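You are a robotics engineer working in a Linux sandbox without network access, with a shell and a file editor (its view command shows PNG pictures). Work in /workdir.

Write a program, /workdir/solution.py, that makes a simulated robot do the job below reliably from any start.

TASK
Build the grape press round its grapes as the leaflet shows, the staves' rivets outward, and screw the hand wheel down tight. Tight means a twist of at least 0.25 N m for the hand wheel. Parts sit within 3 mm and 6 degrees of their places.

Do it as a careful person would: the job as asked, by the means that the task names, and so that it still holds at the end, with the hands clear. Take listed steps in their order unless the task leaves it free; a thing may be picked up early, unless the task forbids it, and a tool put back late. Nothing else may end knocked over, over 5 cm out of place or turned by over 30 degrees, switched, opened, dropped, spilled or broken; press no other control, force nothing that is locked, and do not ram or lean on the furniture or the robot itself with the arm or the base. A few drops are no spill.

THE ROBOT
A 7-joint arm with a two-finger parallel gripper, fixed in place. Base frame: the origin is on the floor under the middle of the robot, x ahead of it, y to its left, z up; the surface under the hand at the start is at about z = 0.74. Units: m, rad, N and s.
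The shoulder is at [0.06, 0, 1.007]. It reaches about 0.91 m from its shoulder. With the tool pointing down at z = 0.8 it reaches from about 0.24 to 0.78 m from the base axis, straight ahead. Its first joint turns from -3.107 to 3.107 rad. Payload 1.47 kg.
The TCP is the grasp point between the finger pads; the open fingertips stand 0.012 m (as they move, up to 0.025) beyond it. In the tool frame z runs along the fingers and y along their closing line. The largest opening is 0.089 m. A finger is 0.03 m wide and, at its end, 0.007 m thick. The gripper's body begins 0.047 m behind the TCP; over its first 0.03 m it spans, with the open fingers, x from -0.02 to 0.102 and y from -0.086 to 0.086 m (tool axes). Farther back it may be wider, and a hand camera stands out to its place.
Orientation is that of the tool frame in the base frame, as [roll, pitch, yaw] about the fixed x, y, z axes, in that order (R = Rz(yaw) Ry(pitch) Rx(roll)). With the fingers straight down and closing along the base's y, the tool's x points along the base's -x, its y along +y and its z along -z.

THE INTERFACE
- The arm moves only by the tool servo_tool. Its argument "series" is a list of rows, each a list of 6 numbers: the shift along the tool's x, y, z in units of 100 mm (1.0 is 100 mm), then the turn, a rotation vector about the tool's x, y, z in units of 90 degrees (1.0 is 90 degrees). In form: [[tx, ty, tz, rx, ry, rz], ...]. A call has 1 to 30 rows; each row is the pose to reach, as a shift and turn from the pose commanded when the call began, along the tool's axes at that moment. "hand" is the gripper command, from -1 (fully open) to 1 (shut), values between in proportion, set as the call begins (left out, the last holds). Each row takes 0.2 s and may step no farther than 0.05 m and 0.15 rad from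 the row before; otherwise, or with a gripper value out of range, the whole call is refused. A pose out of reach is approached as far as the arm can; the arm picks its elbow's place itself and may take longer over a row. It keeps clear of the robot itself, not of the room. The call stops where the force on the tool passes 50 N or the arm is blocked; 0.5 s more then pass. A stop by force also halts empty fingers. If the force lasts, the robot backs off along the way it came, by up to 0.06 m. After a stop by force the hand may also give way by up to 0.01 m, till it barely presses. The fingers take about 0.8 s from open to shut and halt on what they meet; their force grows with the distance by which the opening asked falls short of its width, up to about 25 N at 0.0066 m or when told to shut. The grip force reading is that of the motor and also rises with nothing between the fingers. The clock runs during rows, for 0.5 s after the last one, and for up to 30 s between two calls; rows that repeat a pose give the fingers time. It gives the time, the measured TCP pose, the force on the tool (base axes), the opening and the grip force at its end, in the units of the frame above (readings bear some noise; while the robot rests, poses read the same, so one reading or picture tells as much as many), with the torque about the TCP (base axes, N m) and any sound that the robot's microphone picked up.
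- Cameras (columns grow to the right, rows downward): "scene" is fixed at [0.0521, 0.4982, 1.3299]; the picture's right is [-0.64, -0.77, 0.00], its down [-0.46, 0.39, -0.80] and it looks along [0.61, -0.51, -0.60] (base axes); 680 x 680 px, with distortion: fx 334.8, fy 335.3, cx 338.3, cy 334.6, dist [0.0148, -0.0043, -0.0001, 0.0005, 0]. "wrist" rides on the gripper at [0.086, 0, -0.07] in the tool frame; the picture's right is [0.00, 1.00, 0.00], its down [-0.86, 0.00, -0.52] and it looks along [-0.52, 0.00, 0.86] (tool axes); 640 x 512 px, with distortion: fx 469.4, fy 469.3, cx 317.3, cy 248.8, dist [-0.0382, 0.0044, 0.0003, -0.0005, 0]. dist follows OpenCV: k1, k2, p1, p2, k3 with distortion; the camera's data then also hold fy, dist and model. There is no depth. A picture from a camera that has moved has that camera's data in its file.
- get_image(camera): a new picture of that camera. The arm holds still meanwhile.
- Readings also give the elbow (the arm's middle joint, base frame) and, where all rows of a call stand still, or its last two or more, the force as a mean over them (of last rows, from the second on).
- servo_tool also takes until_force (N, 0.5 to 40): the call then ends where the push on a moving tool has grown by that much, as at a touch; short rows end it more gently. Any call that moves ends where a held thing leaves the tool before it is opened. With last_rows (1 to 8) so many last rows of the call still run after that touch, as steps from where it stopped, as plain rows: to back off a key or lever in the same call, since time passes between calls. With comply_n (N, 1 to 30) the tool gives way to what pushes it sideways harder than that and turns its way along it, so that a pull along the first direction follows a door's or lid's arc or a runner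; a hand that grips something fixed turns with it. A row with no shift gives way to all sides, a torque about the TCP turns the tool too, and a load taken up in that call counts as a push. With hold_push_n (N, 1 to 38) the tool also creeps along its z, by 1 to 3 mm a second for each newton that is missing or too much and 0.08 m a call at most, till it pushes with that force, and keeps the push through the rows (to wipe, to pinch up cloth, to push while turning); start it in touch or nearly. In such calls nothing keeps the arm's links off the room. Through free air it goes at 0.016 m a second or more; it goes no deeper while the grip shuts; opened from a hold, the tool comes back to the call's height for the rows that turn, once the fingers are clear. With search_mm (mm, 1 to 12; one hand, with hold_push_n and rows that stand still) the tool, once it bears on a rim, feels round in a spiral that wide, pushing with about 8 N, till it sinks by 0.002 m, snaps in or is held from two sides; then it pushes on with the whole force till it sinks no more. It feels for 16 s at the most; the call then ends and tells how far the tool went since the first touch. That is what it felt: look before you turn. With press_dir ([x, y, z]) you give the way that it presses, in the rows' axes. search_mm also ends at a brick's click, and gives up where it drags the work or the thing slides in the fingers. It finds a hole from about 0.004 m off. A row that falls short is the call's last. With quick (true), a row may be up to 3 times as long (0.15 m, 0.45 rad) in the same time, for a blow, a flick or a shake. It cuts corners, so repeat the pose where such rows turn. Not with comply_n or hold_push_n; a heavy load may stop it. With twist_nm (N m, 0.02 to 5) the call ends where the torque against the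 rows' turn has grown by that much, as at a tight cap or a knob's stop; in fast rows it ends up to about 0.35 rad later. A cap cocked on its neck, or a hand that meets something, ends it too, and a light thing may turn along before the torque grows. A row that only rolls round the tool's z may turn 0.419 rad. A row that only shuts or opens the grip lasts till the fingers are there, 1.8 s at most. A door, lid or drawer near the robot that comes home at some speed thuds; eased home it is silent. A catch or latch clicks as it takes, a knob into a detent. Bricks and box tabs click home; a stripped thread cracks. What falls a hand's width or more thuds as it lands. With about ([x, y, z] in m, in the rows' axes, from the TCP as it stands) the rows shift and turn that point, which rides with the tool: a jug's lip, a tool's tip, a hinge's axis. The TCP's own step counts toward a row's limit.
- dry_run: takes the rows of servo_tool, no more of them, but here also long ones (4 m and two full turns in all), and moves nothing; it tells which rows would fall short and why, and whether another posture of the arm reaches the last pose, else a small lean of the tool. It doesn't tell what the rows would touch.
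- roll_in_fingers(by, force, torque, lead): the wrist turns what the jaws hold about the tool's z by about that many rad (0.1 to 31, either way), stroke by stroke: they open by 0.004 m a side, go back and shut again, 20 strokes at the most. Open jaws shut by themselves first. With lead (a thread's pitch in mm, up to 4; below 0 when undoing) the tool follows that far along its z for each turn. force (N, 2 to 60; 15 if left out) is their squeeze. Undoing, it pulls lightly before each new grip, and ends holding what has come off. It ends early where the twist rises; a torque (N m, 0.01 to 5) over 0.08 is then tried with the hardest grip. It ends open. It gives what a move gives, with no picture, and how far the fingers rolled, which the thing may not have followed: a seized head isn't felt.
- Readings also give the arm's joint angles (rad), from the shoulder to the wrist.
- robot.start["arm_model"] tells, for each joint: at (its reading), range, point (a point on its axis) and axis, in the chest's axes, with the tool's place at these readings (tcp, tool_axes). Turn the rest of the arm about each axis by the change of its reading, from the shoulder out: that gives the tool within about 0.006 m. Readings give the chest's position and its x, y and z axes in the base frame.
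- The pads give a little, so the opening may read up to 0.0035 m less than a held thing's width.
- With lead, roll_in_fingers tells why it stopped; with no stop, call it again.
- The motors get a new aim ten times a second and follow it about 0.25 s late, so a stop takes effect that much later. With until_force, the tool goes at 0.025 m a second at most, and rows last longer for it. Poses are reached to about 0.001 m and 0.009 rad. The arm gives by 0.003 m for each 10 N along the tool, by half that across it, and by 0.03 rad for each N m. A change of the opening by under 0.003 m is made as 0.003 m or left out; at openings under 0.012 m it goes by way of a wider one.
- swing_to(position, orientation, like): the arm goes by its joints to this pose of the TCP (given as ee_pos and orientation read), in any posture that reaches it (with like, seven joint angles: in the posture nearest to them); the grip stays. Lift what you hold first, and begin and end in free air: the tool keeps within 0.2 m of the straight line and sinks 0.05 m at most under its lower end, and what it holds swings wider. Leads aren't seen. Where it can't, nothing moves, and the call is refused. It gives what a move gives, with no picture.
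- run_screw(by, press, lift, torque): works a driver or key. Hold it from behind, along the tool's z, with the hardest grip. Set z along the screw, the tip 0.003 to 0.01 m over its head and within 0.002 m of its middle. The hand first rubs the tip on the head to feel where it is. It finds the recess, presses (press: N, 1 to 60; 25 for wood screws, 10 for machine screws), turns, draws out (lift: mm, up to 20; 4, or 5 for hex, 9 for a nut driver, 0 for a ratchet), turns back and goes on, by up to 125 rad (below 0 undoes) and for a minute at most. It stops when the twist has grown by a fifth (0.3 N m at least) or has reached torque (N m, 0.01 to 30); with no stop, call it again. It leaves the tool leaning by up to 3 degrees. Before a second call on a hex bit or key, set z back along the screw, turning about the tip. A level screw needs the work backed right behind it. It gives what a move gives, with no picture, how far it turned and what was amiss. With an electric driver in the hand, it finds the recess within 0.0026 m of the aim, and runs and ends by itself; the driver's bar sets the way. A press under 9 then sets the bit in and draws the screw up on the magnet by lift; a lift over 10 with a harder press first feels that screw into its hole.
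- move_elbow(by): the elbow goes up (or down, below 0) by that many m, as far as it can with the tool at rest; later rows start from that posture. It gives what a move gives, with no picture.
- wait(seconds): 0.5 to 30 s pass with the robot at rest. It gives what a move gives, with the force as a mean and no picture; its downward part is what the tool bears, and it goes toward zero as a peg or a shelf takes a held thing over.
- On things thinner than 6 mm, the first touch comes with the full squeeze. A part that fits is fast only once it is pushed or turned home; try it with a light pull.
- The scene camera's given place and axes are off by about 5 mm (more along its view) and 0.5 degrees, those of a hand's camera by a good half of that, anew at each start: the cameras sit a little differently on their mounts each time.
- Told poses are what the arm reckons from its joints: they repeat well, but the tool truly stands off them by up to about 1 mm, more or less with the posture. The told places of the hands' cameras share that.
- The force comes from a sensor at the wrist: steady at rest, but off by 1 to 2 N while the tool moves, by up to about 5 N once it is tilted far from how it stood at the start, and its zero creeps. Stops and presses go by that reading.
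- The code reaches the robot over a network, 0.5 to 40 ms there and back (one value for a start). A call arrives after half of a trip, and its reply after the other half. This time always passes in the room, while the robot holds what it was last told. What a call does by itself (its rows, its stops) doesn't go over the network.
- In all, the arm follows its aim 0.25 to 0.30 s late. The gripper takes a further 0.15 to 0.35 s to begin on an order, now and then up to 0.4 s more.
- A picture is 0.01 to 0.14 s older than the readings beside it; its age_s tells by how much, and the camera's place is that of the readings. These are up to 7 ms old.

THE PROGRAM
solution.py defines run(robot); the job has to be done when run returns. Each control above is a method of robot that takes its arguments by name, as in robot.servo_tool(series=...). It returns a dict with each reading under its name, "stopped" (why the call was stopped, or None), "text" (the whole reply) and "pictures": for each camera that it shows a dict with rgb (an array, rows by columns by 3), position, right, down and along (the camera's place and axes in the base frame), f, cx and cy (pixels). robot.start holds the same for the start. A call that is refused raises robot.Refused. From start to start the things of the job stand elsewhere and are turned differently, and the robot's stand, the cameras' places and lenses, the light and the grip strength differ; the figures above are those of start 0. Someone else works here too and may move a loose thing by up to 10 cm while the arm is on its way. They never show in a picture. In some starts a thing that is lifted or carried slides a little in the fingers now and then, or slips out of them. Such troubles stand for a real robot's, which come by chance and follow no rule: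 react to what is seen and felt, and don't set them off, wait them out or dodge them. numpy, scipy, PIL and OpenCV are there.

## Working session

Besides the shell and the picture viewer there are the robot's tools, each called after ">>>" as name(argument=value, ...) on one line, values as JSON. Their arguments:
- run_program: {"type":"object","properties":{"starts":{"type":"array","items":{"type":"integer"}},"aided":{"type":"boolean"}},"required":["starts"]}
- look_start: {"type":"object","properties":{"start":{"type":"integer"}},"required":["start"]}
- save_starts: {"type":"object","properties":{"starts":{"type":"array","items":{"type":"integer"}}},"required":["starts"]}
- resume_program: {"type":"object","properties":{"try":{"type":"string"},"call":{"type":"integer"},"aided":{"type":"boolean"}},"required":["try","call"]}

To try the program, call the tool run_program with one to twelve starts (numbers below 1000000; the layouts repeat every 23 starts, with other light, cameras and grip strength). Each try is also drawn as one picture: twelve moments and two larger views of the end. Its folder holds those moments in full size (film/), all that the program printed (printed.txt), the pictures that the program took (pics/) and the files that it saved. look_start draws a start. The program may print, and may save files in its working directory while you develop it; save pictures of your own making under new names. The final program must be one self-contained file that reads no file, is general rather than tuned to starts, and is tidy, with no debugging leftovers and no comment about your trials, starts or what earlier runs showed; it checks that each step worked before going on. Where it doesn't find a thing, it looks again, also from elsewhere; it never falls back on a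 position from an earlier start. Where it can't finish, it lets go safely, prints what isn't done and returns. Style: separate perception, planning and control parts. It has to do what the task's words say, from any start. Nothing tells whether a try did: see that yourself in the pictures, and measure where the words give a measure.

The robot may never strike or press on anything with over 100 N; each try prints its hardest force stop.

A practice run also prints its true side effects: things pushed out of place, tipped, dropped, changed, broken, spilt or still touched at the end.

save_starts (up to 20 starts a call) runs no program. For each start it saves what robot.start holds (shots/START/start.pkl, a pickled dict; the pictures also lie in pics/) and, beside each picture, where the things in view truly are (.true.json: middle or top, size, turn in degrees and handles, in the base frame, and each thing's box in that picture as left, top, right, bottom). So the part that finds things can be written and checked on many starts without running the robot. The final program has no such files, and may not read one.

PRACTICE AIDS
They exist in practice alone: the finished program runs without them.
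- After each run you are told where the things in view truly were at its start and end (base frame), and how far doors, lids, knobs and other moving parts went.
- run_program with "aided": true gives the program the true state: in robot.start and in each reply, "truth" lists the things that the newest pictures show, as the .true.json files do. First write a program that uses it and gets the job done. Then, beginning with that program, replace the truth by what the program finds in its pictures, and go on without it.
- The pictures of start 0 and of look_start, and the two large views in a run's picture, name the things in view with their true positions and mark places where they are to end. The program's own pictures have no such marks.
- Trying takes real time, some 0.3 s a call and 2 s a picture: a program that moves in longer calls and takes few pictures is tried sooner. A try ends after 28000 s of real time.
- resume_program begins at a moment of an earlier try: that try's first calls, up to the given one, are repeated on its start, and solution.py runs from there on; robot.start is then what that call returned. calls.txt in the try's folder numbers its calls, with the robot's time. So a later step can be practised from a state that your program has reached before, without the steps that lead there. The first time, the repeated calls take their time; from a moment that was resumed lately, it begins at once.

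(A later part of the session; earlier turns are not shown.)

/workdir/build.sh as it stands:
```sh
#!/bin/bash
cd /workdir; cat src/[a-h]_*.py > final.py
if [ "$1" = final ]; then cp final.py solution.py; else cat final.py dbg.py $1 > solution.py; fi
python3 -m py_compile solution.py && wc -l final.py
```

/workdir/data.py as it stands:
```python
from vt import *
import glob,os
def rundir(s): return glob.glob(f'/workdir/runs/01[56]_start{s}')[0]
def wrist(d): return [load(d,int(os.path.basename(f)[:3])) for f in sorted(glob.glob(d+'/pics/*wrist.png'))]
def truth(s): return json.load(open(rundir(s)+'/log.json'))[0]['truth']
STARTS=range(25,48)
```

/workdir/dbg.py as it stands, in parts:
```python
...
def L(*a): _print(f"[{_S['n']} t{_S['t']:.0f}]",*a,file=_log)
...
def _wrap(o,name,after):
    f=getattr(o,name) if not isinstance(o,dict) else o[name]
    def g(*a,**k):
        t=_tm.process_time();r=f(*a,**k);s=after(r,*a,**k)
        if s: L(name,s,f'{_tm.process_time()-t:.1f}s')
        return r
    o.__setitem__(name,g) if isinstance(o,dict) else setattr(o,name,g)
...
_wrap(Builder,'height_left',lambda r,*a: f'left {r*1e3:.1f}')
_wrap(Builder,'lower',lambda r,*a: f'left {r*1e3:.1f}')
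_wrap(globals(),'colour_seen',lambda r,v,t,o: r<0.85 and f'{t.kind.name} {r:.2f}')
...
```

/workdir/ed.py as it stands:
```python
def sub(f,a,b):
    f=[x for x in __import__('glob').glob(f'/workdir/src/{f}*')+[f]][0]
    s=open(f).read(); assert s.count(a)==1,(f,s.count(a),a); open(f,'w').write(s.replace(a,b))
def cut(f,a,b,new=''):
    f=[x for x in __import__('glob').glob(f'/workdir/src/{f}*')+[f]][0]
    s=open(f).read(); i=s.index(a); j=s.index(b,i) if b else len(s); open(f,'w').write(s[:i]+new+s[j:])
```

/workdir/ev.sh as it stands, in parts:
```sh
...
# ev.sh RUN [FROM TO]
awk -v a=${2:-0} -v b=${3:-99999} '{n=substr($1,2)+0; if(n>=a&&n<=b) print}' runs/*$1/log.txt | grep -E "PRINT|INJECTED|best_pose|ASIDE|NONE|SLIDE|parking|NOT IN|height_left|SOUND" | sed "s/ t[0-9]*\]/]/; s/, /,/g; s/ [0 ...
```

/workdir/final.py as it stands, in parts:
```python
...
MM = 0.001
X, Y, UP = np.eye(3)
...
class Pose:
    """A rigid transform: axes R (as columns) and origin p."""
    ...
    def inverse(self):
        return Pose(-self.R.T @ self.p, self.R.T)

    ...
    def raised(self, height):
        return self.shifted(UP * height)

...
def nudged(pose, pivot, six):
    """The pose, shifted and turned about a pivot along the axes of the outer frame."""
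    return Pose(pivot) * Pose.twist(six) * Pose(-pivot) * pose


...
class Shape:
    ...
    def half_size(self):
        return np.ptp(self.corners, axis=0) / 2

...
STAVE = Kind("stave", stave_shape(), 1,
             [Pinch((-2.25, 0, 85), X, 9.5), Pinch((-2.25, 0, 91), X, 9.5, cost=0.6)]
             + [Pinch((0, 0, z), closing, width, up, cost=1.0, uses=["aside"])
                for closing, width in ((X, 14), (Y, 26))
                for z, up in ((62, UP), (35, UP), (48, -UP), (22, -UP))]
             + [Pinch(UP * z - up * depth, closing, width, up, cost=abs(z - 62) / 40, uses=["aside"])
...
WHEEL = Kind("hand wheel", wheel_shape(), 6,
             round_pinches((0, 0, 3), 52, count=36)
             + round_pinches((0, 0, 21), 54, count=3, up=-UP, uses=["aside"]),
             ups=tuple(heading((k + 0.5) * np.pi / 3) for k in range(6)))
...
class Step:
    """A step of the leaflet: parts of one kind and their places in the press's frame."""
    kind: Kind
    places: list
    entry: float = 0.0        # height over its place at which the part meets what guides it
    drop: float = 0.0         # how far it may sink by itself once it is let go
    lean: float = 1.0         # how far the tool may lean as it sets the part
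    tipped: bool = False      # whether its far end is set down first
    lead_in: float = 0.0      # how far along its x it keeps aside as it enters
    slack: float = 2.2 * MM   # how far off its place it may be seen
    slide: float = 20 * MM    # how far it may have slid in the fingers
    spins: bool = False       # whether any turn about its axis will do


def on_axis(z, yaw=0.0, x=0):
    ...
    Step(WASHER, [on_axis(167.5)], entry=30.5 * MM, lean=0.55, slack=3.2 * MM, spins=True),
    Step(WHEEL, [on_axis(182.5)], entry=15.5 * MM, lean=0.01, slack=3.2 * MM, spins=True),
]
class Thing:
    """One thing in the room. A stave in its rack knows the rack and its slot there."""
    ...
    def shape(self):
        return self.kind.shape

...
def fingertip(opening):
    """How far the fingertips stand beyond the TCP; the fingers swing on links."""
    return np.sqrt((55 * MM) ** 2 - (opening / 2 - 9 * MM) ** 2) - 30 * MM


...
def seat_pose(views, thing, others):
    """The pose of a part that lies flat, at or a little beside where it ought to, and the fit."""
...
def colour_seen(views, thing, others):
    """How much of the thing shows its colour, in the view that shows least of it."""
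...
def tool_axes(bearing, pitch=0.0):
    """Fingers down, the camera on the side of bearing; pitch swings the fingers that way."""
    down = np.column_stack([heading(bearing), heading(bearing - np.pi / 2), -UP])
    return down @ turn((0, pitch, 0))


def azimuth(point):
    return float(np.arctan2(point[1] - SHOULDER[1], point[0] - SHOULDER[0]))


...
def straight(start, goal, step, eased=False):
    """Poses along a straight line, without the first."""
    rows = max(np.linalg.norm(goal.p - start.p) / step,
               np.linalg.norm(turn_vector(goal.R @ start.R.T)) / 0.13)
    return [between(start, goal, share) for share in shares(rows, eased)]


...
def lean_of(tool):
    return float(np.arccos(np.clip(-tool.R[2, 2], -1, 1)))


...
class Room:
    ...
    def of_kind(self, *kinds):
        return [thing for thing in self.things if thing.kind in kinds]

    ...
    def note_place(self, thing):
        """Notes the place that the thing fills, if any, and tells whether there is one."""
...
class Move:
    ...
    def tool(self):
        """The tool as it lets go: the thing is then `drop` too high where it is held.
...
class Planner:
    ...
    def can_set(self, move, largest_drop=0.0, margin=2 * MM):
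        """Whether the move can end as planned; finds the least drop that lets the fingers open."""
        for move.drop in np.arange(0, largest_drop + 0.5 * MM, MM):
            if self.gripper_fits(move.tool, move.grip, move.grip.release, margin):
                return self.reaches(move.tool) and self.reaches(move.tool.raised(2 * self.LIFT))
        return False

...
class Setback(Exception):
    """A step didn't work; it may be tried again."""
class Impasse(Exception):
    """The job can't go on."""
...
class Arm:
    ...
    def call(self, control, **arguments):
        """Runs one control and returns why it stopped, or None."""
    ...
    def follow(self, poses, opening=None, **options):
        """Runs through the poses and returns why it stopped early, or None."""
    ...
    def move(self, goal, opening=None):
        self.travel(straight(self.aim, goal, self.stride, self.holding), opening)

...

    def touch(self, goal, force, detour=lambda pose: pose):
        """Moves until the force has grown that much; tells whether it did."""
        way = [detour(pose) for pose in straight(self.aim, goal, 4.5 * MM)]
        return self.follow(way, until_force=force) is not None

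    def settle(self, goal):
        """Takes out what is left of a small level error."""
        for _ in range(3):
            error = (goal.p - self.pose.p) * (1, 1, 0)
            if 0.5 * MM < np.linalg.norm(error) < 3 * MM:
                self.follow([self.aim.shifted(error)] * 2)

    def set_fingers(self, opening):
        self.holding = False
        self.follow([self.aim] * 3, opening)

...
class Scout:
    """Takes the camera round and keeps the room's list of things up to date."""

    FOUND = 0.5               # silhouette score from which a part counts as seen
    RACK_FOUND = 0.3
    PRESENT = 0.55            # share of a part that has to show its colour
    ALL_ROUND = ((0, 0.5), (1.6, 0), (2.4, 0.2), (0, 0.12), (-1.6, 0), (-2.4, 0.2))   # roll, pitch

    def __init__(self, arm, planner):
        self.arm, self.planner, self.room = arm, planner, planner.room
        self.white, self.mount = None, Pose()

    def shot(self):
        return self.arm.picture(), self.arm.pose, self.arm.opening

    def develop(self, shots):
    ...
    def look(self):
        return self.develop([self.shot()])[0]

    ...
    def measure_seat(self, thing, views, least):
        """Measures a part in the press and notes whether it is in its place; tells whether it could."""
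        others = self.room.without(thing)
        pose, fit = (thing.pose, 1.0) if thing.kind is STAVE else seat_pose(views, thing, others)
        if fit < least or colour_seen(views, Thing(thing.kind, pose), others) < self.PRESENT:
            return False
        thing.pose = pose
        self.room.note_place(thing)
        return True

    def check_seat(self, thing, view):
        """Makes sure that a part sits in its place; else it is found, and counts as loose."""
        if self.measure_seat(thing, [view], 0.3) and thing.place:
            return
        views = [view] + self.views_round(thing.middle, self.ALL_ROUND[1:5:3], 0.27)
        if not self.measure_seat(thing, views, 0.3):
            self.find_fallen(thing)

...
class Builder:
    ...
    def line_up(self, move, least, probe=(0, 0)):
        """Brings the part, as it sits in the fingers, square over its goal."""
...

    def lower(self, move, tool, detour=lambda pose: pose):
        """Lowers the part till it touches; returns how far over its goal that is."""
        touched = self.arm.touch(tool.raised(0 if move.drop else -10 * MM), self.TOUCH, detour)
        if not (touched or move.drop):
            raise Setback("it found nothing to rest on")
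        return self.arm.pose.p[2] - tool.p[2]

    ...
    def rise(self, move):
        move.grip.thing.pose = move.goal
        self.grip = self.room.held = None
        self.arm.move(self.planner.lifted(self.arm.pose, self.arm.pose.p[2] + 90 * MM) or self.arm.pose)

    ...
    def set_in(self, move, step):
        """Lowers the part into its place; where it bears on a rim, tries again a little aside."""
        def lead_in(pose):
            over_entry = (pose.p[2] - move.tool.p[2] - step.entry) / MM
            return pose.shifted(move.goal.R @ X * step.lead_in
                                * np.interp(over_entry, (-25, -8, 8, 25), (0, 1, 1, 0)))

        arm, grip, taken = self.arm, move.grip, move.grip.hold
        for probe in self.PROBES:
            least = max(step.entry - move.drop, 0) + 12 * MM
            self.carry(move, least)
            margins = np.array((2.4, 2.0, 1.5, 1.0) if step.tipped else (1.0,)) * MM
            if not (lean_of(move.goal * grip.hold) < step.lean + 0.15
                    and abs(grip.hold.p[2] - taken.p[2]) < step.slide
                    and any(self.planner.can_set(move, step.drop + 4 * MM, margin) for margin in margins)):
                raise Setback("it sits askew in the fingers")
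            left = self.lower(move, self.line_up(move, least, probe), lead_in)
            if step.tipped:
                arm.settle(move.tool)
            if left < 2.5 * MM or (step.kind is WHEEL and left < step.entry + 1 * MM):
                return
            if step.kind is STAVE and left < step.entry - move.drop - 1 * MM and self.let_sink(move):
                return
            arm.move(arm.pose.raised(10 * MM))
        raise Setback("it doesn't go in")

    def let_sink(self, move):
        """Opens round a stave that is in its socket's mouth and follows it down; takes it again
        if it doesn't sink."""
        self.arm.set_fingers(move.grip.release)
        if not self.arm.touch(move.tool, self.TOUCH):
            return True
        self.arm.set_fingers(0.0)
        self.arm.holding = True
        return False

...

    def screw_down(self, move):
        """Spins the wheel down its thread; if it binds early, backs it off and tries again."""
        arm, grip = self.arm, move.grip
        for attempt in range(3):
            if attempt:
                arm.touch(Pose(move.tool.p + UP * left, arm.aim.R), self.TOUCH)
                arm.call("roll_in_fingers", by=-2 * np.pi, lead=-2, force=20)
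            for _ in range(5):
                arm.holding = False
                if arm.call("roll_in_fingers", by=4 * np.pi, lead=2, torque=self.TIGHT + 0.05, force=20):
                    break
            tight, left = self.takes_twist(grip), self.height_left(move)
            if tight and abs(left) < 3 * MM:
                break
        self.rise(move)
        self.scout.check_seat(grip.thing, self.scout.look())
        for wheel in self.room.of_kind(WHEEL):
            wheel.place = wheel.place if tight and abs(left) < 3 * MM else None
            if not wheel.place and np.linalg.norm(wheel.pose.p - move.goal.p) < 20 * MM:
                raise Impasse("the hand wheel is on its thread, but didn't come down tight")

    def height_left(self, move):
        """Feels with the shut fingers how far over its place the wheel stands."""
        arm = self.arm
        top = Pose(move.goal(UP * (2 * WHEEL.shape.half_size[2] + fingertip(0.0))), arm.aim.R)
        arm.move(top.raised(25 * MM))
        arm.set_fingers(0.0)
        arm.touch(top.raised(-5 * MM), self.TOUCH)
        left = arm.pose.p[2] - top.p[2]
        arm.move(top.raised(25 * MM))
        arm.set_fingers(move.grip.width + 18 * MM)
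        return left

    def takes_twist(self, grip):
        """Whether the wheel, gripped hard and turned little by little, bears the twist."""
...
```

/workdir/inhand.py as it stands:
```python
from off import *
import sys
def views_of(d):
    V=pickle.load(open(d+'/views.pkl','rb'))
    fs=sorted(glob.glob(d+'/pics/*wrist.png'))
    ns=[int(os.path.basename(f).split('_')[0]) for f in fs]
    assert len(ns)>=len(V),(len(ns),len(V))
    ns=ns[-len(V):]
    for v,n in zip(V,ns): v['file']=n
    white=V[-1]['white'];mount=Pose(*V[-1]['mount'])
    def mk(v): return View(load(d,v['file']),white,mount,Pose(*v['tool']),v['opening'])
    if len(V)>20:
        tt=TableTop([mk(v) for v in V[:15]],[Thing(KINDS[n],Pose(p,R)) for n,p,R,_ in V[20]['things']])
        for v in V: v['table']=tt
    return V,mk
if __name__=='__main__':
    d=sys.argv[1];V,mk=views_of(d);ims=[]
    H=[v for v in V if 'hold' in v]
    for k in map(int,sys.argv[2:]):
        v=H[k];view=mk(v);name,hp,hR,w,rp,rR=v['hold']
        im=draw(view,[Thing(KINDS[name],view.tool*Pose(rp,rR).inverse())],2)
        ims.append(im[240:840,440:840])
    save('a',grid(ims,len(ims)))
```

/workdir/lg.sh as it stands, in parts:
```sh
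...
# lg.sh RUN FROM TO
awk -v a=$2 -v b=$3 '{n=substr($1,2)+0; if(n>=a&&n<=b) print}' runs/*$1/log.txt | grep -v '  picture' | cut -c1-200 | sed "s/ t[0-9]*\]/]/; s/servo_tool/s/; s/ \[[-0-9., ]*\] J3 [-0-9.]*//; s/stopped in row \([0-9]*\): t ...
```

View /workdir/v/a.png

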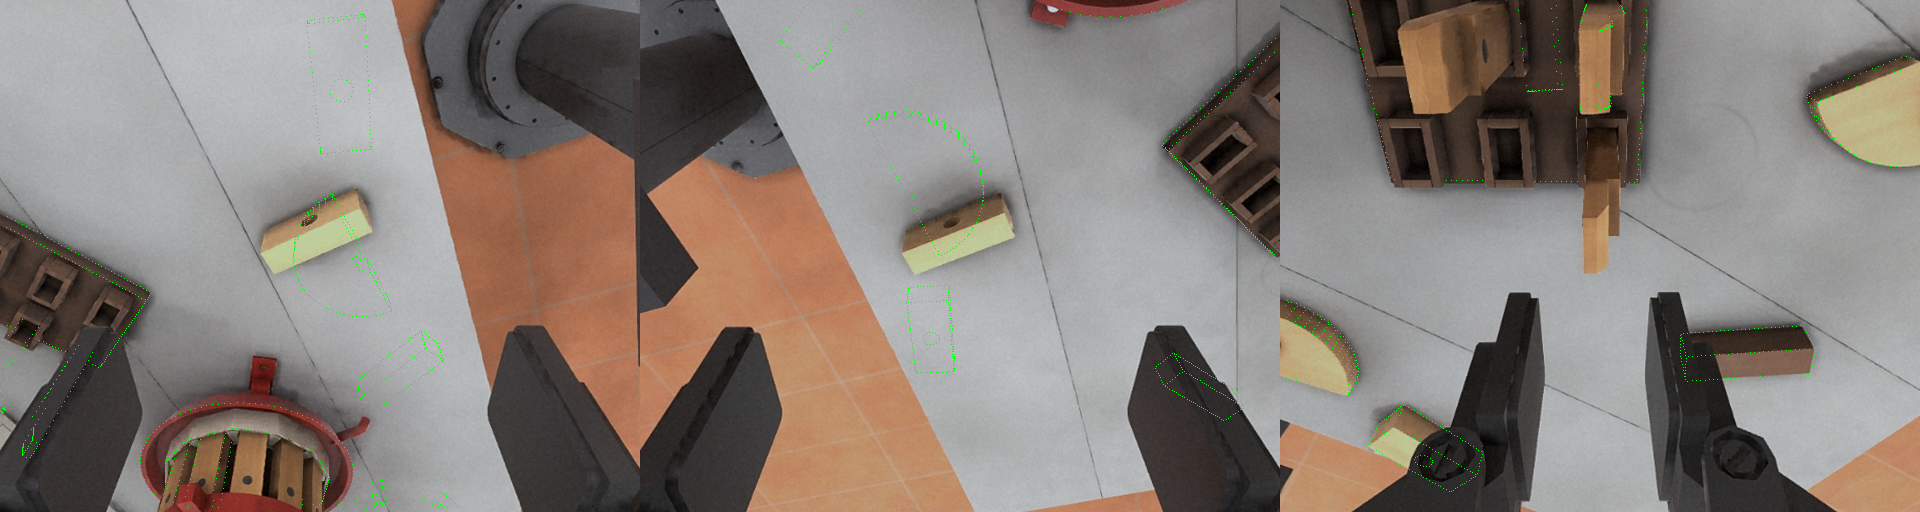

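```bash
cd /workdir && python3 - <<'EOF'
from ed import *
sub('inhand.py',"ns=[int(os.path.basename(f).split('_')[0]) for f in fs]","ns=sorted(int(os.path.basename(f).split('_')[0]) for f in fs)")
sub('f_','''    def touch(self, goal, force, detour=lambda pose: pose):
        """Moves until the force has grown that much; tells whether it did."""
        way = [detour(pose) for pose in straight(self.aim, goal, 4.5 * MM)]''','''    def touch(self, goal, force, pace=4.5 * MM, detour=lambda pose: pose):
        """Moves until the force has grown that much; tells whether it did."""
        way = [detour(pose) for pose in straight(self.aim, goal, pace)]''')
sub('b_','''    spins: bool = False       # whether any turn about its axis will do
''','''    spins: bool = False       # whether any turn about its axis will do
    pace: float = 4.5 * MM    # how far it is lowered in a row
''')
sub('b_','''entry=15.5 * MM, lean=0.01, slack=3.2 * MM, spins=True),''','''entry=15.5 * MM, lean=0.01, slack=3.2 * MM, spins=True,
         pace=1.2 * MM),''')
sub('h_','''    def lower(self, move, tool, detour=lambda pose: pose):
        """Lowers the part till it touches; returns how far over its goal that is."""
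        touched = self.arm.touch(tool.raised(0 if move.drop else -10 * MM), self.TOUCH, detour)''','''    def lower(self, move, tool, **manner):
        """Lowers the part till it touches; returns how far over its goal that is."""
        touched = self.arm.touch(tool.raised(0 if move.drop else -10 * MM), self.TOUCH, **manner)''')
cut('h_','''            margins = np.array((2.4''','''    def let_sink''','''            slid = abs(grip.hold.p[2] - taken.p[2])
            margins = np.array((2.4, 2.0, 1.5, 1.0) if step.tipped else (1.0,)) * MM
            if not (lean_of(move.goal * grip.hold) < step.lean + 0.15 and slid < step.slide
                    and any(self.planner.can_set(move, step.drop + 4 * MM, margin) for margin in margins)):
                raise Setback("it sits askew in the fingers")
            left = self.lower(move, self.line_up(move, least, probe), pace=step.pace, detour=lead_in)
            if step.tipped:
                arm.settle(move.tool)
            if self.goes_in(move, left, entered=step.entry - move.drop - left - slid / 2):
                return
            arm.move(arm.pose.raised(10 * MM))
        raise Setback("it doesn't go in")

    def goes_in(self, move, left, entered):
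        """Whether a part may be let go that has stopped so far over its goal, and so deep in its guide."""
        if move.grip.thing.kind is WHEEL:
            return self.thread_catches(move.grip)
        return left < 2.5 * MM or (move.grip.thing.kind is STAVE and entered > MM and self.let_sink(move))

''')
cut('h_','''    def screw_down(self''','''    def height_left''','''    def thread_catches(self, grip):
        """Turns the wheel, pushed onto the spindle, and tries with a light pull whether it is fast."""
        arm = self.arm
        hub = (arm.pose * grip.hold.inverse()).p
        arm.follow([nudged(arm.aim, hub, (0, 0, 0, 0, 0, -0.13 * k)) for k in range(1, 16)], hold_push_n=6)
        low = arm.pose
        arm.touch(low.raised(9 * MM), 12, pace=MM)
        return arm.pose.p[2] < low.p[2] + 3.5 * MM

    def screw_down(self, move):
        """Spins the wheel down its thread; if it binds early, backs it off and tries again."""
        arm, grip = self.arm, move.grip
        left = arm.pose.p[2] - move.tool.p[2]
        arm.set_fingers(grip.width + 14 * MM)
        for attempt in range(3):
            arm.touch(self.over_spindle(move, left + 3 * MM + fingertip(grip.width)), self.TOUCH)
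            if attempt:
                arm.call("roll_in_fingers", by=-2 * np.pi, lead=-2, force=20)
            for _ in range(5):
                if arm.call("roll_in_fingers", by=4 * np.pi, lead=2, torque=self.TIGHT + 0.05, force=20):
                    break
            tight, left = self.takes_twist(grip), self.height_left(move)
            if left < (3 * MM if tight else -3 * MM):
                break
        self.rise(move)
        self.scout.check_seat(grip.thing, self.scout.look())
        for wheel in self.room.of_kind(WHEEL):
            wheel.place = wheel.place if tight and abs(left) < 3 * MM else None
            if not wheel.place and np.linalg.norm(wheel.pose.p - move.goal.p) < 20 * MM:
                raise Impasse("the hand wheel is on its thread, but didn't come down tight")

    @staticmethod
    def over_spindle(move, height):
        """The upright tool at that height over the wheel's place."""
        return Pose(move.goal(UP * height), tool_axes(azimuth(move.goal.p)))

''')
sub('h_','''        top = Pose(move.goal(UP * (2 * WHEEL.shape.half_size[2] + fingertip(0.0))), arm.aim.R)
''','''        top = self.over_spindle(move, 2 * WHEEL.shape.half_size[2] + fingertip(0.0))
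''')
sub('g_','''        pose, fit = (thing.pose, 1.0) if thing.kind is STAVE else seat_pose(views, thing, others)
        if fit < least or colour_seen(views, Thing(thing.kind, pose), others) < self.PRESENT:
            return False
        thing.pose = pose
        self.room.note_place(thing)
        return True
''','''        if thing.kind is STAVE:
            pose, seen = thing.pose, colour_seen(views, thing, others) > self.FILLED
        else:
            pose, fit = seat_pose(views, thing, others)
            seen = fit > least and colour_seen(views, Thing(thing.kind, pose), others) > self.PRESENT
        if seen:
            thing.pose = pose
            self.room.note_place(thing)
        return seen
''')
sub('g_','''    PRESENT = 0.55            # share of a part that has to show its colour
''','''    PRESENT = 0.55            # share of a part that has to show its colour
    FILLED = 0.86             # the same for a stave to count as standing in its socket
''')
sub('dbg.py',"_wrap(Builder,'lower',lambda r,*a:","_wrap(Builder,'thread_catches',lambda r,*a: f'CAUGHT {r}')\n_wrap(Builder,'lower',lambda r,*a,**k:")
EOF
grep -n "def load" -A6 data.py; cat > x_rim.py <<'EOF'

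# ---- test harness: lets a stave go on the socket's rim, to try the seat check
_gi=Builder.goes_in;_lu=Builder.line_up
_rng=[None,0]
def _line_up(self,move,least,probe=(0,0)):
    if _rng[0] is None: _rng[0]=np.random.default_rng(int(abs(self.room.press.pose.p[0])*1e7))
    _S['bad']=move.grip.thing.kind is STAVE and move.place is not None and _rng[1]<2 and _rng[0].random()<0.2
    if _S['bad']:
        _rng[1]+=1;probe=[(7,0),(0,9),(0,-9),(10,3),(-4,6)][_rng[0].integers(5)];L('INJECTED RIM',probe)
    return _lu(self,move,least,probe)
Builder.line_up=_line_up
Builder.goes_in=lambda self,move,left,entered: _S['bad'] or _gi(self,move,left,entered)
EOF
./build.sh x_rim.py
```

```text
2489 final.py
```

>>> run_program(starts=[150,154,159,160,161,162,163,164], aided=true)

```text
start 150: the program ran to its end; ended at 1138 s after 512 calls; force stops 0; side effects: none; picture: runs/033_start150/film.png
truly, at the start (base frame, m): oak stave middle [0.639, 0.224, 0.807], turned 63.0 degrees; oak stave middle [0.616, 0.179, 0.807], turned 63.0 degrees; oak stave middle [0.594, 0.135, 0.807], turned 63.0 degrees; oak stave middle [0.691, 0.197, 0.807], turned 63.0 degrees; oak stave middle [0.668, 0.153, 0.807], turned 63.0 degrees; oak stave middle [0.645, 0.108, 0.807], turned 63.0 degrees; oak stave middle [0.597, -0.227, 0.807], turned -63.0 degrees; oak stave middle [0.619, -0.272, 0.807], turned -63.0 degrees; oak stave middle [0.641, -0.317, 0.807], turned -63.0 degrees; oak stave middle [0.649, -0.201, 0.807], turned -63.0 degrees; oak stave middle [0.671, -0.246, 0.807], turned -63.0 degrees; oak stave middle [0.693, -0.291, 0.807], turned -63.0 degrees; press hoop middle [0.392, 0.161, 0.748], turned 79.0 degrees; half plate middle [0.397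, -0.111, 0.758], turned -104.0 degrees; dark block middle [0.563, -0.418, 0.752], turned -85.0 degrees; half plate middle [0.435, -0.275, 0.758], turned -141.0 degrees
truly, at the end (base frame, m): oak stave middle [0.515, -0.06, 0.831], turned -120.0 degrees; oak stave middle [0.515, 0.06, 0.831], turned 120.0 degrees; oak stave middle [0.55, 0.07, 0.831], turned 90.0 degrees; oak stave middle [0.619, 0.0, 0.831], turned 0.0 degrees; oak stave middle [0.49, 0.035, 0.831], turned 150.0 degrees; oak stave middle [0.585, 0.06, 0.831], turned 60.0 degrees; oak stave middle [0.55, -0.07, 0.831], turned -90.0 degrees; oak stave middle [0.585, -0.06, 0.831], turned -60.0 degrees; oak stave middle [0.609, -0.034, 0.831], turned -30.0 degrees; oak stave middle [0.49, -0.035, 0.831], turned -150.0 degrees; oak stave middle [0.61, 0.035, 0.831], turned 30.0 degrees; oak stave middle [0.48, 0.0, 0.831], turned 180.0 degrees; press hoop middle [0.551, 0.001, 0.864], turned 90.0 degrees; half plate middle [0.55, -0.031, 0.864], turned -91.0 degrees; dark block middle [0.524, 0.002, 0.874], turned -90.0 degrees; half plate middle [0.55, 0.032, 0.864], turned 90.0 degrees
[512] The press is built and tight.

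start 154: the program ran to its end; ended at 1363 s after 649 calls; force stops 0; side effects: none; picture: runs/033_start154/film.png
truly, at the start (base frame, m): oak stave middle [0.618, 0.187, 0.807], turned 105.0 degrees; oak stave middle [0.631, 0.139, 0.807], turned 105.0 degrees; oak stave middle [0.644, 0.091, 0.807], turned 105.0 degrees; oak stave middle [0.674, 0.203, 0.807], turned 105.0 degrees; oak stave middle [0.687, 0.154, 0.807], turned 105.0 degrees; oak stave middle [0.7, 0.106, 0.807], turned 105.0 degrees; oak stave middle [0.605, -0.202, 0.807], turned -83.0 degrees; oak stave middle [0.611, -0.251, 0.807], turned -83.0 degrees; oak stave middle [0.618, -0.301, 0.807], turned -83.0 degrees; oak stave middle [0.663, -0.195, 0.807], turned -83.0 degrees; oak stave middle [0.669, -0.244, 0.807], turned -83.0 degrees; oak stave middle [0.675, -0.294, 0.807], turned -83.0 degrees; press hoop middle [0.443, 0.149, 0.748], turned 96.0 degrees; half plate middle [0.438, -0.147, 0.758], turned 133.0 degrees; dark block middle [0.758, -0.224, 0.752], turned -100.0 degrees; half plate middle [0.465, -0.339, 0.758], turned 68.0 degrees
truly, at the end (base frame, m): oak stave middle [0.565, 0.011, 0.831], turned 120.0 degrees; oak stave middle [0.6, 0.02, 0.831], turned 90.0 degrees; oak stave middle [0.635, 0.01, 0.831], turned 60.0 degrees; oak stave middle [0.54, -0.015, 0.831], turned 150.0 degrees; oak stave middle [0.66, -0.015, 0.831], turned 30.0 degrees; oak stave middle [0.659, -0.084, 0.831], turned -30.0 degrees; oak stave middle [0.6, -0.119, 0.831], turned -90.0 degrees; oak stave middle [0.566, -0.11, 0.831], turned -120.0 degrees; oak stave middle [0.54, -0.085, 0.831], turned -151.0 degrees; oak stave middle [0.635, -0.11,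 0.831], turned -60.0 degrees; oak stave middle [0.531, -0.05, 0.831], turned 179.0 degrees; oak stave middle [0.669, -0.05, 0.831], turned 0.0 degrees; press hoop middle [0.602, -0.05, 0.864], turned 89.0 degrees; half plate middle [0.598, -0.019, 0.864], turned 91.0 degrees; dark block middle [0.625, -0.051, 0.874], turned -90.0 degrees; half plate middle [0.599, -0.08, 0.864], turned -90.0 degrees
[392] half plate: it sits askew in the fingers
[415] half plate: it sits askew in the fingers
[526] hand wheel: the part left the fingers
[649] The press is built and tight.

start 159: the program ran to its end; ended at 1710 s after 1033 calls; force stops 0; side effects: none; picture: runs/033_start159/film.png
truly, at the start (base frame, m): oak stave middle [0.649, 0.321, 0.807], turned 100.0 degrees; oak stave middle [0.658, 0.272, 0.807], turned 100.0 degrees; oak stave middle [0.667, 0.222, 0.807], turned 100.0 degrees; oak stave middle [0.706, 0.331, 0.807], turned 100.0 degrees; oak stave middle [0.715, 0.282, 0.807], turned 100.0 degrees; oak stave middle [0.724, 0.233, 0.807], turned 100.0 degrees; oak stave middle [0.609, -0.136, 0.807], turned -90.0 degrees; oak stave middle [0.61, -0.186, 0.807], turned -90.0 degrees; oak stave middle [0.61, -0.236, 0.807], turned -90.0 degrees; oak stave middle [0.667, -0.136, 0.807], turned -90.0 degrees; oak stave middle [0.668, -0.186, 0.807], turned -90.0 degrees; oak stave middle [0.668, -0.236, 0.807], turned -90.0 degrees; press hoop middle [0.49, 0.274, 0.748], turned 71.0 degrees; half plate middle [0.455, -0.127, 0.758], turned 154.0 degrees; dark block middle [0.783, -0.307, 0.752], turned 89.0 degrees; half plate middle [0.428, -0.27, 0.758], turned 102.0 degrees
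truly, at the end (base frame, m): oak stave middle [0.633, 0.059, 0.831], turned 60.0 degrees; oak stave middle [0.566, 0.06, 0.831], turned 120.0 degrees; oak stave middle [0.6, 0.069, 0.831], turned 90.0 degrees; oak stave middle [0.668, 0.001, 0.831], turned 0.0 degrees; oak stave middle [0.659, 0.034, 0.831], turned 30.0 degrees; oak stave middle [0.54, 0.035, 0.831], turned 150.0 degrees; oak stave middle [0.6, -0.068, 0.831], turned -89.0 degrees; oak stave middle [0.565, -0.06, 0.831], turned -120.0 degrees; oak stave middle [0.634, -0.058, 0.831], turned -60.0 degrees; oak stave middle [0.544, -0.025, 0.849], turned -159.0 degrees; oak stave middle [0.658, -0.034, 0.831], turned -30.0 degrees; oak stave middle [0.528, 0.001, 0.831], turned 180.0 degrees; press hoop middle [0.596, 0.002, 0.864], turned 91.0 degrees; half plate middle [0.6, 0.028, 0.864], turned 90.0 degrees; dark block middle [0.783, -0.307, 0.752], turned 89.0 degrees; half plate middle [0.456, -0.271, 0.758], turned -180.0 degrees
[109] stave: it sits askew in the fingers
[359] half plate: it doesn't go in
[410] half plate: it doesn't go in
[461] half plate: it doesn't go in
[1033] Not done: half plate, dark block, cross block, washer, hand wheel.

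start 160: the program ran to its end; ended at 1295 s after 606 calls; force stops 0; side effects: none; picture: runs/033_start160/film.png
truly, at the start (base frame, m): oak stave middle [0.583, 0.24, 0.807], turned 100.0 degrees; oak stave middle [0.591, 0.19, 0.807], turned 100.0 degrees; oak stave middle [0.599, 0.141, 0.807], turned 100.0 degrees; oak stave middle [0.64, 0.249, 0.807], turned 100.0 degrees; oak stave middle [0.648, 0.2, 0.807], turned 100.0 degrees; oak stave middle [0.656, 0.151, 0.807], turned 100.0 degrees; oak stave middle [0.572, -0.145, 0.807], turned -82.0 degrees; oak stave middle [0.579, -0.194, 0.807], turned -82.0 degrees; oak stave middle [0.586, -0.244, 0.807], turned -82.0 degrees; oak stave middle [0.63, -0.137, 0.807], turned -82.0 degrees; oak stave middle [0.637, -0.187, 0.807], turned -82.0 degrees; oak stave middle [0.643, -0.236, 0.807], turned -82.0 degrees; press hoop middle [0.416, 0.251, 0.748], turned -171.0 degrees; half plate middle [0.363, -0.109, 0.758], turned 11.0 degrees; dark block middle [0.569, -0.49, 0.752], turned -39.0 degrees; half plate middle [0.508, -0.322, 0.758], turned -83.0 degrees
truly, at the end (base frame, m): oak stave middle [0.515, 0.061, 0.831], turned 120.0 degrees; oak stave middle [0.55, 0.07, 0.831], turned 91.0 degrees; oak stave middle [0.619, 0.0, 0.831], turned 0.0 degrees; oak stave middle [0.614, 0.056, 0.844], turned 30.0 degrees; oak stave middle [0.489, 0.035, 0.831], turned 150.0 degrees; oak stave middle [0.585, 0.06, 0.831], turned 60.0 degrees; oak stave middle [0.55, -0.069, 0.831], turned -90.0 degrees; oak stave middle [0.515, -0.06, 0.831], turned -121.0 degrees; oak stave middle [0.584, -0.06, 0.831], turned -60.0 degrees; oak stave middle [0.49, -0.035, 0.831],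 turned -150.0 degrees; oak stave middle [0.61, -0.035, 0.831], turned -30.0 degrees; oak stave middle [0.48, 0.0, 0.831], turned -180.0 degrees; press hoop middle [0.55, 0.002, 0.864], turned 90.0 degrees; half plate middle [0.55, 0.031, 0.864], turned 90.0 degrees; dark block middle [0.525, -0.001, 0.874], turned -89.0 degrees; half plate middle [0.55, -0.03, 0.864], turned -91.0 degrees
[304] stave: no grip was found
[427] half plate: the part left the fingers
[472] dark block: the part left the fingers
[606] The press is built and tight.

start 161: the program ran to its end; ended at 1163 s after 538 calls; force stops 0; side effects: none; picture: runs/033_start161/film.png
truly, at the start (base frame, m): oak stave middle [0.591, 0.344, 0.807], turned 85.0 degrees; oak stave middle [0.586, 0.294, 0.807], turned 85.0 degrees; oak stave middle [0.582, 0.244, 0.807], turned 85.0 degrees; oak stave middle [0.649, 0.338, 0.807], turned 85.0 degrees; oak stave middle [0.644, 0.289, 0.807], turned 85.0 degrees; oak stave middle [0.639, 0.239, 0.807], turned 85.0 degrees; oak stave middle [0.589, -0.093, 0.807], turned -107.0 degrees; oak stave middle [0.575, -0.141, 0.807], turned -107.0 degrees; oak stave middle [0.561, -0.189, 0.807], turned -107.0 degrees; oak stave middle [0.645, -0.11, 0.807], turned -107.0 degrees; oak stave middle [0.631, -0.158, 0.807], turned -107.0 degrees; oak stave middle [0.616, -0.206, 0.807], turned -107.0 degrees; press hoop middle [0.414, 0.199, 0.748], turned 106.0 degrees; half plate middle [0.374, -0.05, 0.758], turned 41.0 degrees; dark block middle [0.564, -0.414, 0.752], turned 132.0 degrees; half plate middle [0.448, -0.195, 0.758], turned -177.0 degrees
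truly, at the end (base frame, m): oak stave middle [0.61, 0.085, 0.831], turned 30.0 degrees; oak stave middle [0.585, 0.11, 0.831], turned 60.0 degrees; oak stave middle [0.516, 0.11, 0.831], turned 120.0 degrees; oak stave middle [0.619, 0.05, 0.831], turned 0.0 degrees; oak stave middle [0.481, 0.05, 0.831], turned -180.0 degrees; oak stave middle [0.49, 0.085, 0.831], turned 150.0 degrees; oak stave middle [0.515, -0.01, 0.831], turned -120.0 degrees; oak stave middle [0.55, 0.119, 0.831], turned 90.0 degrees; oak stave middle [0.55, -0.019, 0.831], turned -90.0 degrees; oak stave middle [0.49, 0.015, 0.831], turned -150.0 degrees; oak stave middle [0.585, -0.01, 0.831], turned -60.0 degrees; oak stave middle [0.61, 0.016, 0.831], turned -30.0 degrees; press hoop middle [0.55, 0.05, 0.864], turned 89.0 degrees; half plate middle [0.551, 0.08, 0.864], turned 89.0 degrees; dark block middle [0.575, 0.05, 0.874], turned -90.0 degrees; half plate middle [0.552, 0.019, 0.864], turned -90.0 degrees
[371] half plate: the fingers closed to 0 mm
[538] The press is built and tight.

start 162: the program ran to its end; ended at 1544 s after 853 calls; force stops 0; side effects: none; picture: runs/033_start162/film.png
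truly, at the start (base frame, m): oak stave middle [0.616, 0.283, 0.807], turned 87.0 degrees; oak stave middle [0.613, 0.234, 0.807], turned 87.0 degrees; oak stave middle [0.61, 0.184, 0.807], turned 87.0 degrees; oak stave middle [0.674, 0.28, 0.807], turned 87.0 degrees; oak stave middle [0.671, 0.23, 0.807], turned 87.0 degrees; oak stave middle [0.668, 0.18, 0.807], turned 87.0 degrees; oak stave middle [0.642, -0.196, 0.807], turned -76.0 degrees; oak stave middle [0.654, -0.245, 0.807], turned -76.0 degrees; oak stave middle [0.667, -0.293, 0.807], turned -76.0 degrees; oak stave middle [0.698, -0.182, 0.807], turned -76.0 degrees; oak stave middle [0.711, -0.23, 0.807], turned -76.0 degrees; oak stave middle [0.723, -0.279, 0.807], turned -76.0 degrees; press hoop middle [0.459, 0.271, 0.748], turned -80.0 degrees; half plate middle [0.437, -0.11, 0.758], turned -129.0 degrees; dark block middle [0.56, -0.235, 0.752], turned 134.0 degrees; half plate middle [0.422, -0.274, 0.758], turned -60.0 degrees
truly, at the end (base frame, m): oak stave middle [0.634, 0.06, 0.831], turned 60.0 degrees; oak stave middle [0.565, 0.06, 0.831], turned 120.0 degrees; oak stave middle [0.6, 0.069, 0.831], turned 90.0 degrees; oak stave middle [0.528, 0.001, 0.831], turned 180.0 degrees; oak stave middle [0.659, 0.035, 0.831], turned 30.0 degrees; oak stave middle [0.54, 0.035, 0.831], turned 150.0 degrees; oak stave middle [0.6, -0.069, 0.831], turned -90.0 degrees; oak stave middle [0.565, -0.06, 0.831], turned -120.0 degrees; oak stave middle [0.668, 0.0, 0.831], turned 0.0 degrees; oak stave middle [0.635, -0.06, 0.831], turned -59.0 degrees; oak stave middle [0.545, -0.025, 0.85], turned -158.0 degrees; oak stave middle [0.66, -0.034, 0.831], turned -30.0 degrees; press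 hoop middle [0.597, 0.0, 0.864], turned -90.0 degrees; half plate middle [0.468, 0.252, 0.758], turned 31.0 degrees; dark block middle [0.561, -0.234, 0.752], turned 135.0 degrees; half plate middle [0.442, -0.289, 0.758], turned -59.0 degrees
[385] half plate: it sits askew in the fingers
[421] half plate: it sits askew in the fingers
[445] half plate: it sits askew in the fingers
[486] half plate: it sits askew in the fingers
[853] Not done: half plate, dark block, cross block, washer, hand wheel.

start 163: the program ran to its end; ended at 1218 s after 544 calls; force stops 0; side effects: none; picture: runs/033_start163/film.png
truly, at the start (base frame, m): oak stave middle [0.582, 0.28, 0.807], turned 114.0 degrees; oak stave middle [0.602, 0.235, 0.807], turned 114.0 degrees; oak stave middle [0.622, 0.189, 0.807], turned 114.0 degrees; oak stave middle [0.635, 0.304, 0.807], turned 114.0 degrees; oak stave middle [0.655, 0.258, 0.807], turned 114.0 degrees; oak stave middle [0.675, 0.212, 0.807], turned 114.0 degrees; oak stave middle [0.537, -0.108, 0.807], turned -89.0 degrees; oak stave middle [0.538, -0.158, 0.807], turned -89.0 degrees; oak stave middle [0.538, -0.208, 0.807], turned -89.0 degrees; oak stave middle [0.595, -0.107, 0.807], turned -89.0 degrees; oak stave middle [0.596, -0.157, 0.807], turned -89.0 degrees; oak stave middle [0.596, -0.207, 0.807], turned -89.0 degrees; press hoop middle [0.43, 0.291, 0.748], turned -90.0 degrees; half plate middle [0.37, -0.023, 0.758], turned -118.0 degrees; dark block middle [0.408, -0.21, 0.752], turned -19.0 degrees; half plate middle [0.402, -0.134, 0.758], turned -96.0 degrees
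truly, at the end (base frame, m): oak stave middle [0.585, 0.11, 0.831], turned 60.0 degrees; oak stave middle [0.515, 0.11, 0.831], turned 120.0 degrees; oak stave middle [0.49, 0.085, 0.831], turned 150.0 degrees; oak stave middle [0.481, 0.05, 0.831], turned -180.0 degrees; oak stave middle [0.611, 0.085, 0.831], turned 30.0 degrees; oak stave middle [0.619, 0.05, 0.831], turned 0.0 degrees; oak stave middle [0.55, -0.019, 0.831], turned -90.0 degrees; oak stave middle [0.55, 0.119, 0.831], turned 90.0 degrees; oak stave middle [0.515, -0.01, 0.831], turned -120.0 degrees; oak stave middle [0.585, -0.01, 0.831], turned -60.0 degrees; oak stave middle [0.61, 0.016, 0.831], turned -30.0 degrees; oak stave middle [0.49, 0.015, 0.831], turned -150.0 degrees; press hoop middle [0.55, 0.051, 0.864], turned -91.0 degrees; half plate middle [0.55, 0.02, 0.864], turned -90.0 degrees; dark block middle [0.524, 0.051, 0.874], turned 90.0 degrees; half plate middle [0.55, 0.08, 0.864], turned 90.0 degrees
[544] The press is built and tight.

start 164: the program ran to its end; ended at 1737 s after 992 calls; force stops 0; side effects: none; picture: runs/033_start164/film.png
truly, at the start (base frame, m): oak stave middle [0.583, 0.214, 0.807], turned 64.0 degrees; oak stave middle [0.561, 0.169, 0.807], turned 64.0 degrees; oak stave middle [0.539, 0.124, 0.807], turned 64.0 degrees; oak stave middle [0.635, 0.188, 0.807], turned 64.0 degrees; oak stave middle [0.613, 0.143, 0.807], turned 64.0 degrees; oak stave middle [0.591, 0.098, 0.807], turned 64.0 degrees; oak stave middle [0.53, -0.225, 0.807], turned -70.0 degrees; oak stave middle [0.547, -0.272, 0.807], turned -70.0 degrees; oak stave middle [0.564, -0.32, 0.807], turned -70.0 degrees; oak stave middle [0.585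, -0.206, 0.807], turned -70.0 degrees; oak stave middle [0.602, -0.253, 0.807], turned -70.0 degrees; oak stave middle [0.619, -0.3, 0.807], turned -70.0 degrees; press hoop middle [0.328, 0.227, 0.748], turned -99.0 degrees; half plate middle [0.345, -0.133, 0.758], turned 130.0 degrees; dark block middle [0.301, -0.332, 0.752], turned -122.0 degrees; half plate middle [0.407, -0.325, 0.758], turned 175.0 degrees
truly, at the end (base frame, m): oak stave middle [0.56, -0.016, 0.831], turned 30.0 degrees; oak stave middle [0.465, 0.01, 0.831], turned 120.0 degrees; oak stave middle [0.5, 0.019, 0.831], turned 90.0 degrees; oak stave middle [0.569, -0.05, 0.831], turned 0.0 degrees; oak stave middle [0.44, -0.015, 0.831], turned 150.0 degrees; oak stave middle [0.535, 0.01, 0.831], turned 60.0 degrees; oak stave middle [0.5, -0.12, 0.833], turned -90.0 degrees; oak stave middle [0.465, -0.11, 0.831], turned -120.0 degrees; oak stave middle [0.441, -0.085, 0.831], turned -150.0 degrees; oak stave middle [0.535, -0.11, 0.831], turned -60.0 degrees; oak stave middle [0.56, -0.084, 0.831], turned -30.0 degrees; oak stave middle [0.43, -0.05, 0.831], turned -180.0 degrees; press hoop middle [0.501, -0.05, 0.864], turned -90.0 degrees; half plate middle [0.5, -0.019, 0.864], turned 90.0 degrees; dark block middle [0.301, -0.332, 0.752], turned -122.0 degrees; half plate middle [0.433, -0.349, 0.758], turned -180.0 degrees
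[112] stave: it sits askew in the fingers
[318] half plate: it doesn't go in
[369] half plate: it doesn't go in
[420] half plate: it doesn't go in
[992] Not done: half plate, dark block, cross block, washer, hand wheel.
```

```bash
cd /workdir; for r in 159 160 162 164; do echo == $r; grep -E "INJECTED RIM|colour_seen stave|best_pose|PRINT|NOT IN" runs/033_start$r/log.txt | head -22 | sed "s/ t[0-9]*\]/]/; s/, /,/g; s/ [0-9.]*s$//; s/ up \[[^]]*\]//; s/| truth oak stave/| T/" | cut -c1-120; done; grep -h -E "CAUGHT|height_left" runs/033*/log.txt | cut -c1-50 | tr '\n' ' '
```

```text
== 159
[94] INJECTED RIM (-4,6)
[109] INJECTED RIM (10,3)
[109] PRINT stave: it sits askew in the fingers
[254] note_place hoop NOT IN PLACE
[260] note_place hoop NOT IN PLACE
[359] PRINT half plate: it doesn't go in
[410] PRINT half plate: it doesn't go in
[461] PRINT half plate: it doesn't go in
[512] PRINT half plate: it doesn't go in
[563] PRINT half plate: it doesn't go in
[614] PRINT half plate: it doesn't go in
[665] PRINT half plate: it doesn't go in
[716] PRINT half plate: it doesn't go in
[767] PRINT half plate: it doesn't go in
[818] PRINT half plate: it doesn't go in
[869] PRINT half plate: it doesn't go in
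[920] PRINT half plate: it doesn't go in
[971] PRINT half plate: it doesn't go in
[1022] PRINT half plate: it doesn't go in
[1033] PRINT Not done: half plate,dark block,cross block,washer,hand wheel.
== 160
[77] INJECTED RIM (0,9)
[82] colour_seen stave 0.02
[88] colour_seen stave 0.00
[127] best_pose stave (578.1,144.0,44.8,-80.5,t71.1) | T d[-0.8,-0.9,1.0] yaw -80.0 tilt 109
[127] note_place stave NOT IN PLACE
[257] INJECTED RIM (0,-9)
[304] best_pose stave (595.9,158.3,36.9,-80.2,t75.0) | T d[-0.9,-1.5,0.6] yaw -80.0 tilt 105
[304] note_place stave NOT IN PLACE
[304] PRINT stave: no grip was found
[387] note_place hoop NOT IN PLACE
[393] note_place hoop NOT IN PLACE
[427] PRINT half plate: the part left the fingers
[450] best_pose half plate (512.1,-304.2,0.0,-79.4,t0.0) | truth half plate d[-0.3,-1.0,0.5] yaw -79.0 tilt 0
[450] note_place half plate NOT IN PLACE
[472] PRINT dark block: the part left the fingers
[492] best_pose dark block (435.6,-484.6,0.0,-122.9,t0.0) | truth dark block d[-133.4,5.4,0.0] yaw -39.0 tilt 0
[492] note_place dark block NOT IN PLACE
[606] PRINT The press is built and tight.
== 162
[167] INJECTED RIM (0,9)
[172] colour_seen stave 0.11
[178] colour_seen stave 0.00
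[217] best_pose stave (445.5,16.1,7.0,-22.0,t87.9) | T d[0.4,-0.6,2.0] yaw -44.0 tilt 90
[217] note_place stave NOT IN PLACE
[258] best_pose stave (570.9,-270.4,7.0,102.4,t90.0) | T d[0.6,-0.7,0.0] yaw 60.0 tilt 90
[258] note_place stave NOT IN PLACE
[315] INJECTED RIM (0,9)
[385] PRINT half plate: it sits askew in the fingers
[421] PRINT half plate: it sits askew in the fingers
[445] PRINT half plate: it sits askew in the fingers
[486] PRINT half plate: it sits askew in the fingers
[515] PRINT half plate: it sits askew in the fingers
[556] PRINT half plate: it sits askew in the fingers
[585] PRINT half plate: it sits askew in the fingers
[620] PRINT half plate: it sits askew in the fingers
[661] PRINT half plate: it sits askew in the fingers
[696] PRINT half plate: it sits askew in the fingers
[719] PRINT half plate: it sits askew in the fingers
[748] PRINT half plate: it sits askew in the fingers
[795] PRINT half plate: it sits askew in the fingers
[842] PRINT half plate: it sits askew in the fingers
== 164
[65] INJECTED RIM (7,0)
[112] INJECTED RIM (7,0)
[112] PRINT stave: it sits askew in the fingers
[318] PRINT half plate: it doesn't go in
[369] PRINT half plate: it doesn't go in
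[420] PRINT half plate: it doesn't go in
[471] PRINT half plate: it doesn't go in
[522] PRINT half plate: it doesn't go in
[573] PRINT half plate: it doesn't go in
[624] PRINT half plate: it doesn't go in
[675] PRINT half plate: it doesn't go in
[726] PRINT half plate: it doesn't go in
[777] PRINT half plate: it doesn't go in
[828] PRINT half plate: it doesn't go in
[879] PRINT half plate: it doesn't go in
[930] PRINT half plate: it doesn't go in
[981] PRINT half plate: it doesn't go in
[992] PRINT Not done: half plate,dark block,cross block,washer,hand wheel.
[492 t956] thread_catches CAUGHT True 0.0s [507 t1133] height_left left -0.7 0.0s [630 t1176] thread_catches CAUGHT True 0.0s [644 t1357] height_left left -0.6 0.0s [584 t1111] thread_catches CAUGHT True 0.0s [601 t1289] height_left left 0.0 0.0s [517 t978] thread_catches CAUGHT True 0.0s [533 t1157] height_left left 0.2 0.0s [521 t1037] thread_catches CAUGHT True 0.0s [539 t1213] height_left left -0.3 0.0s 
```

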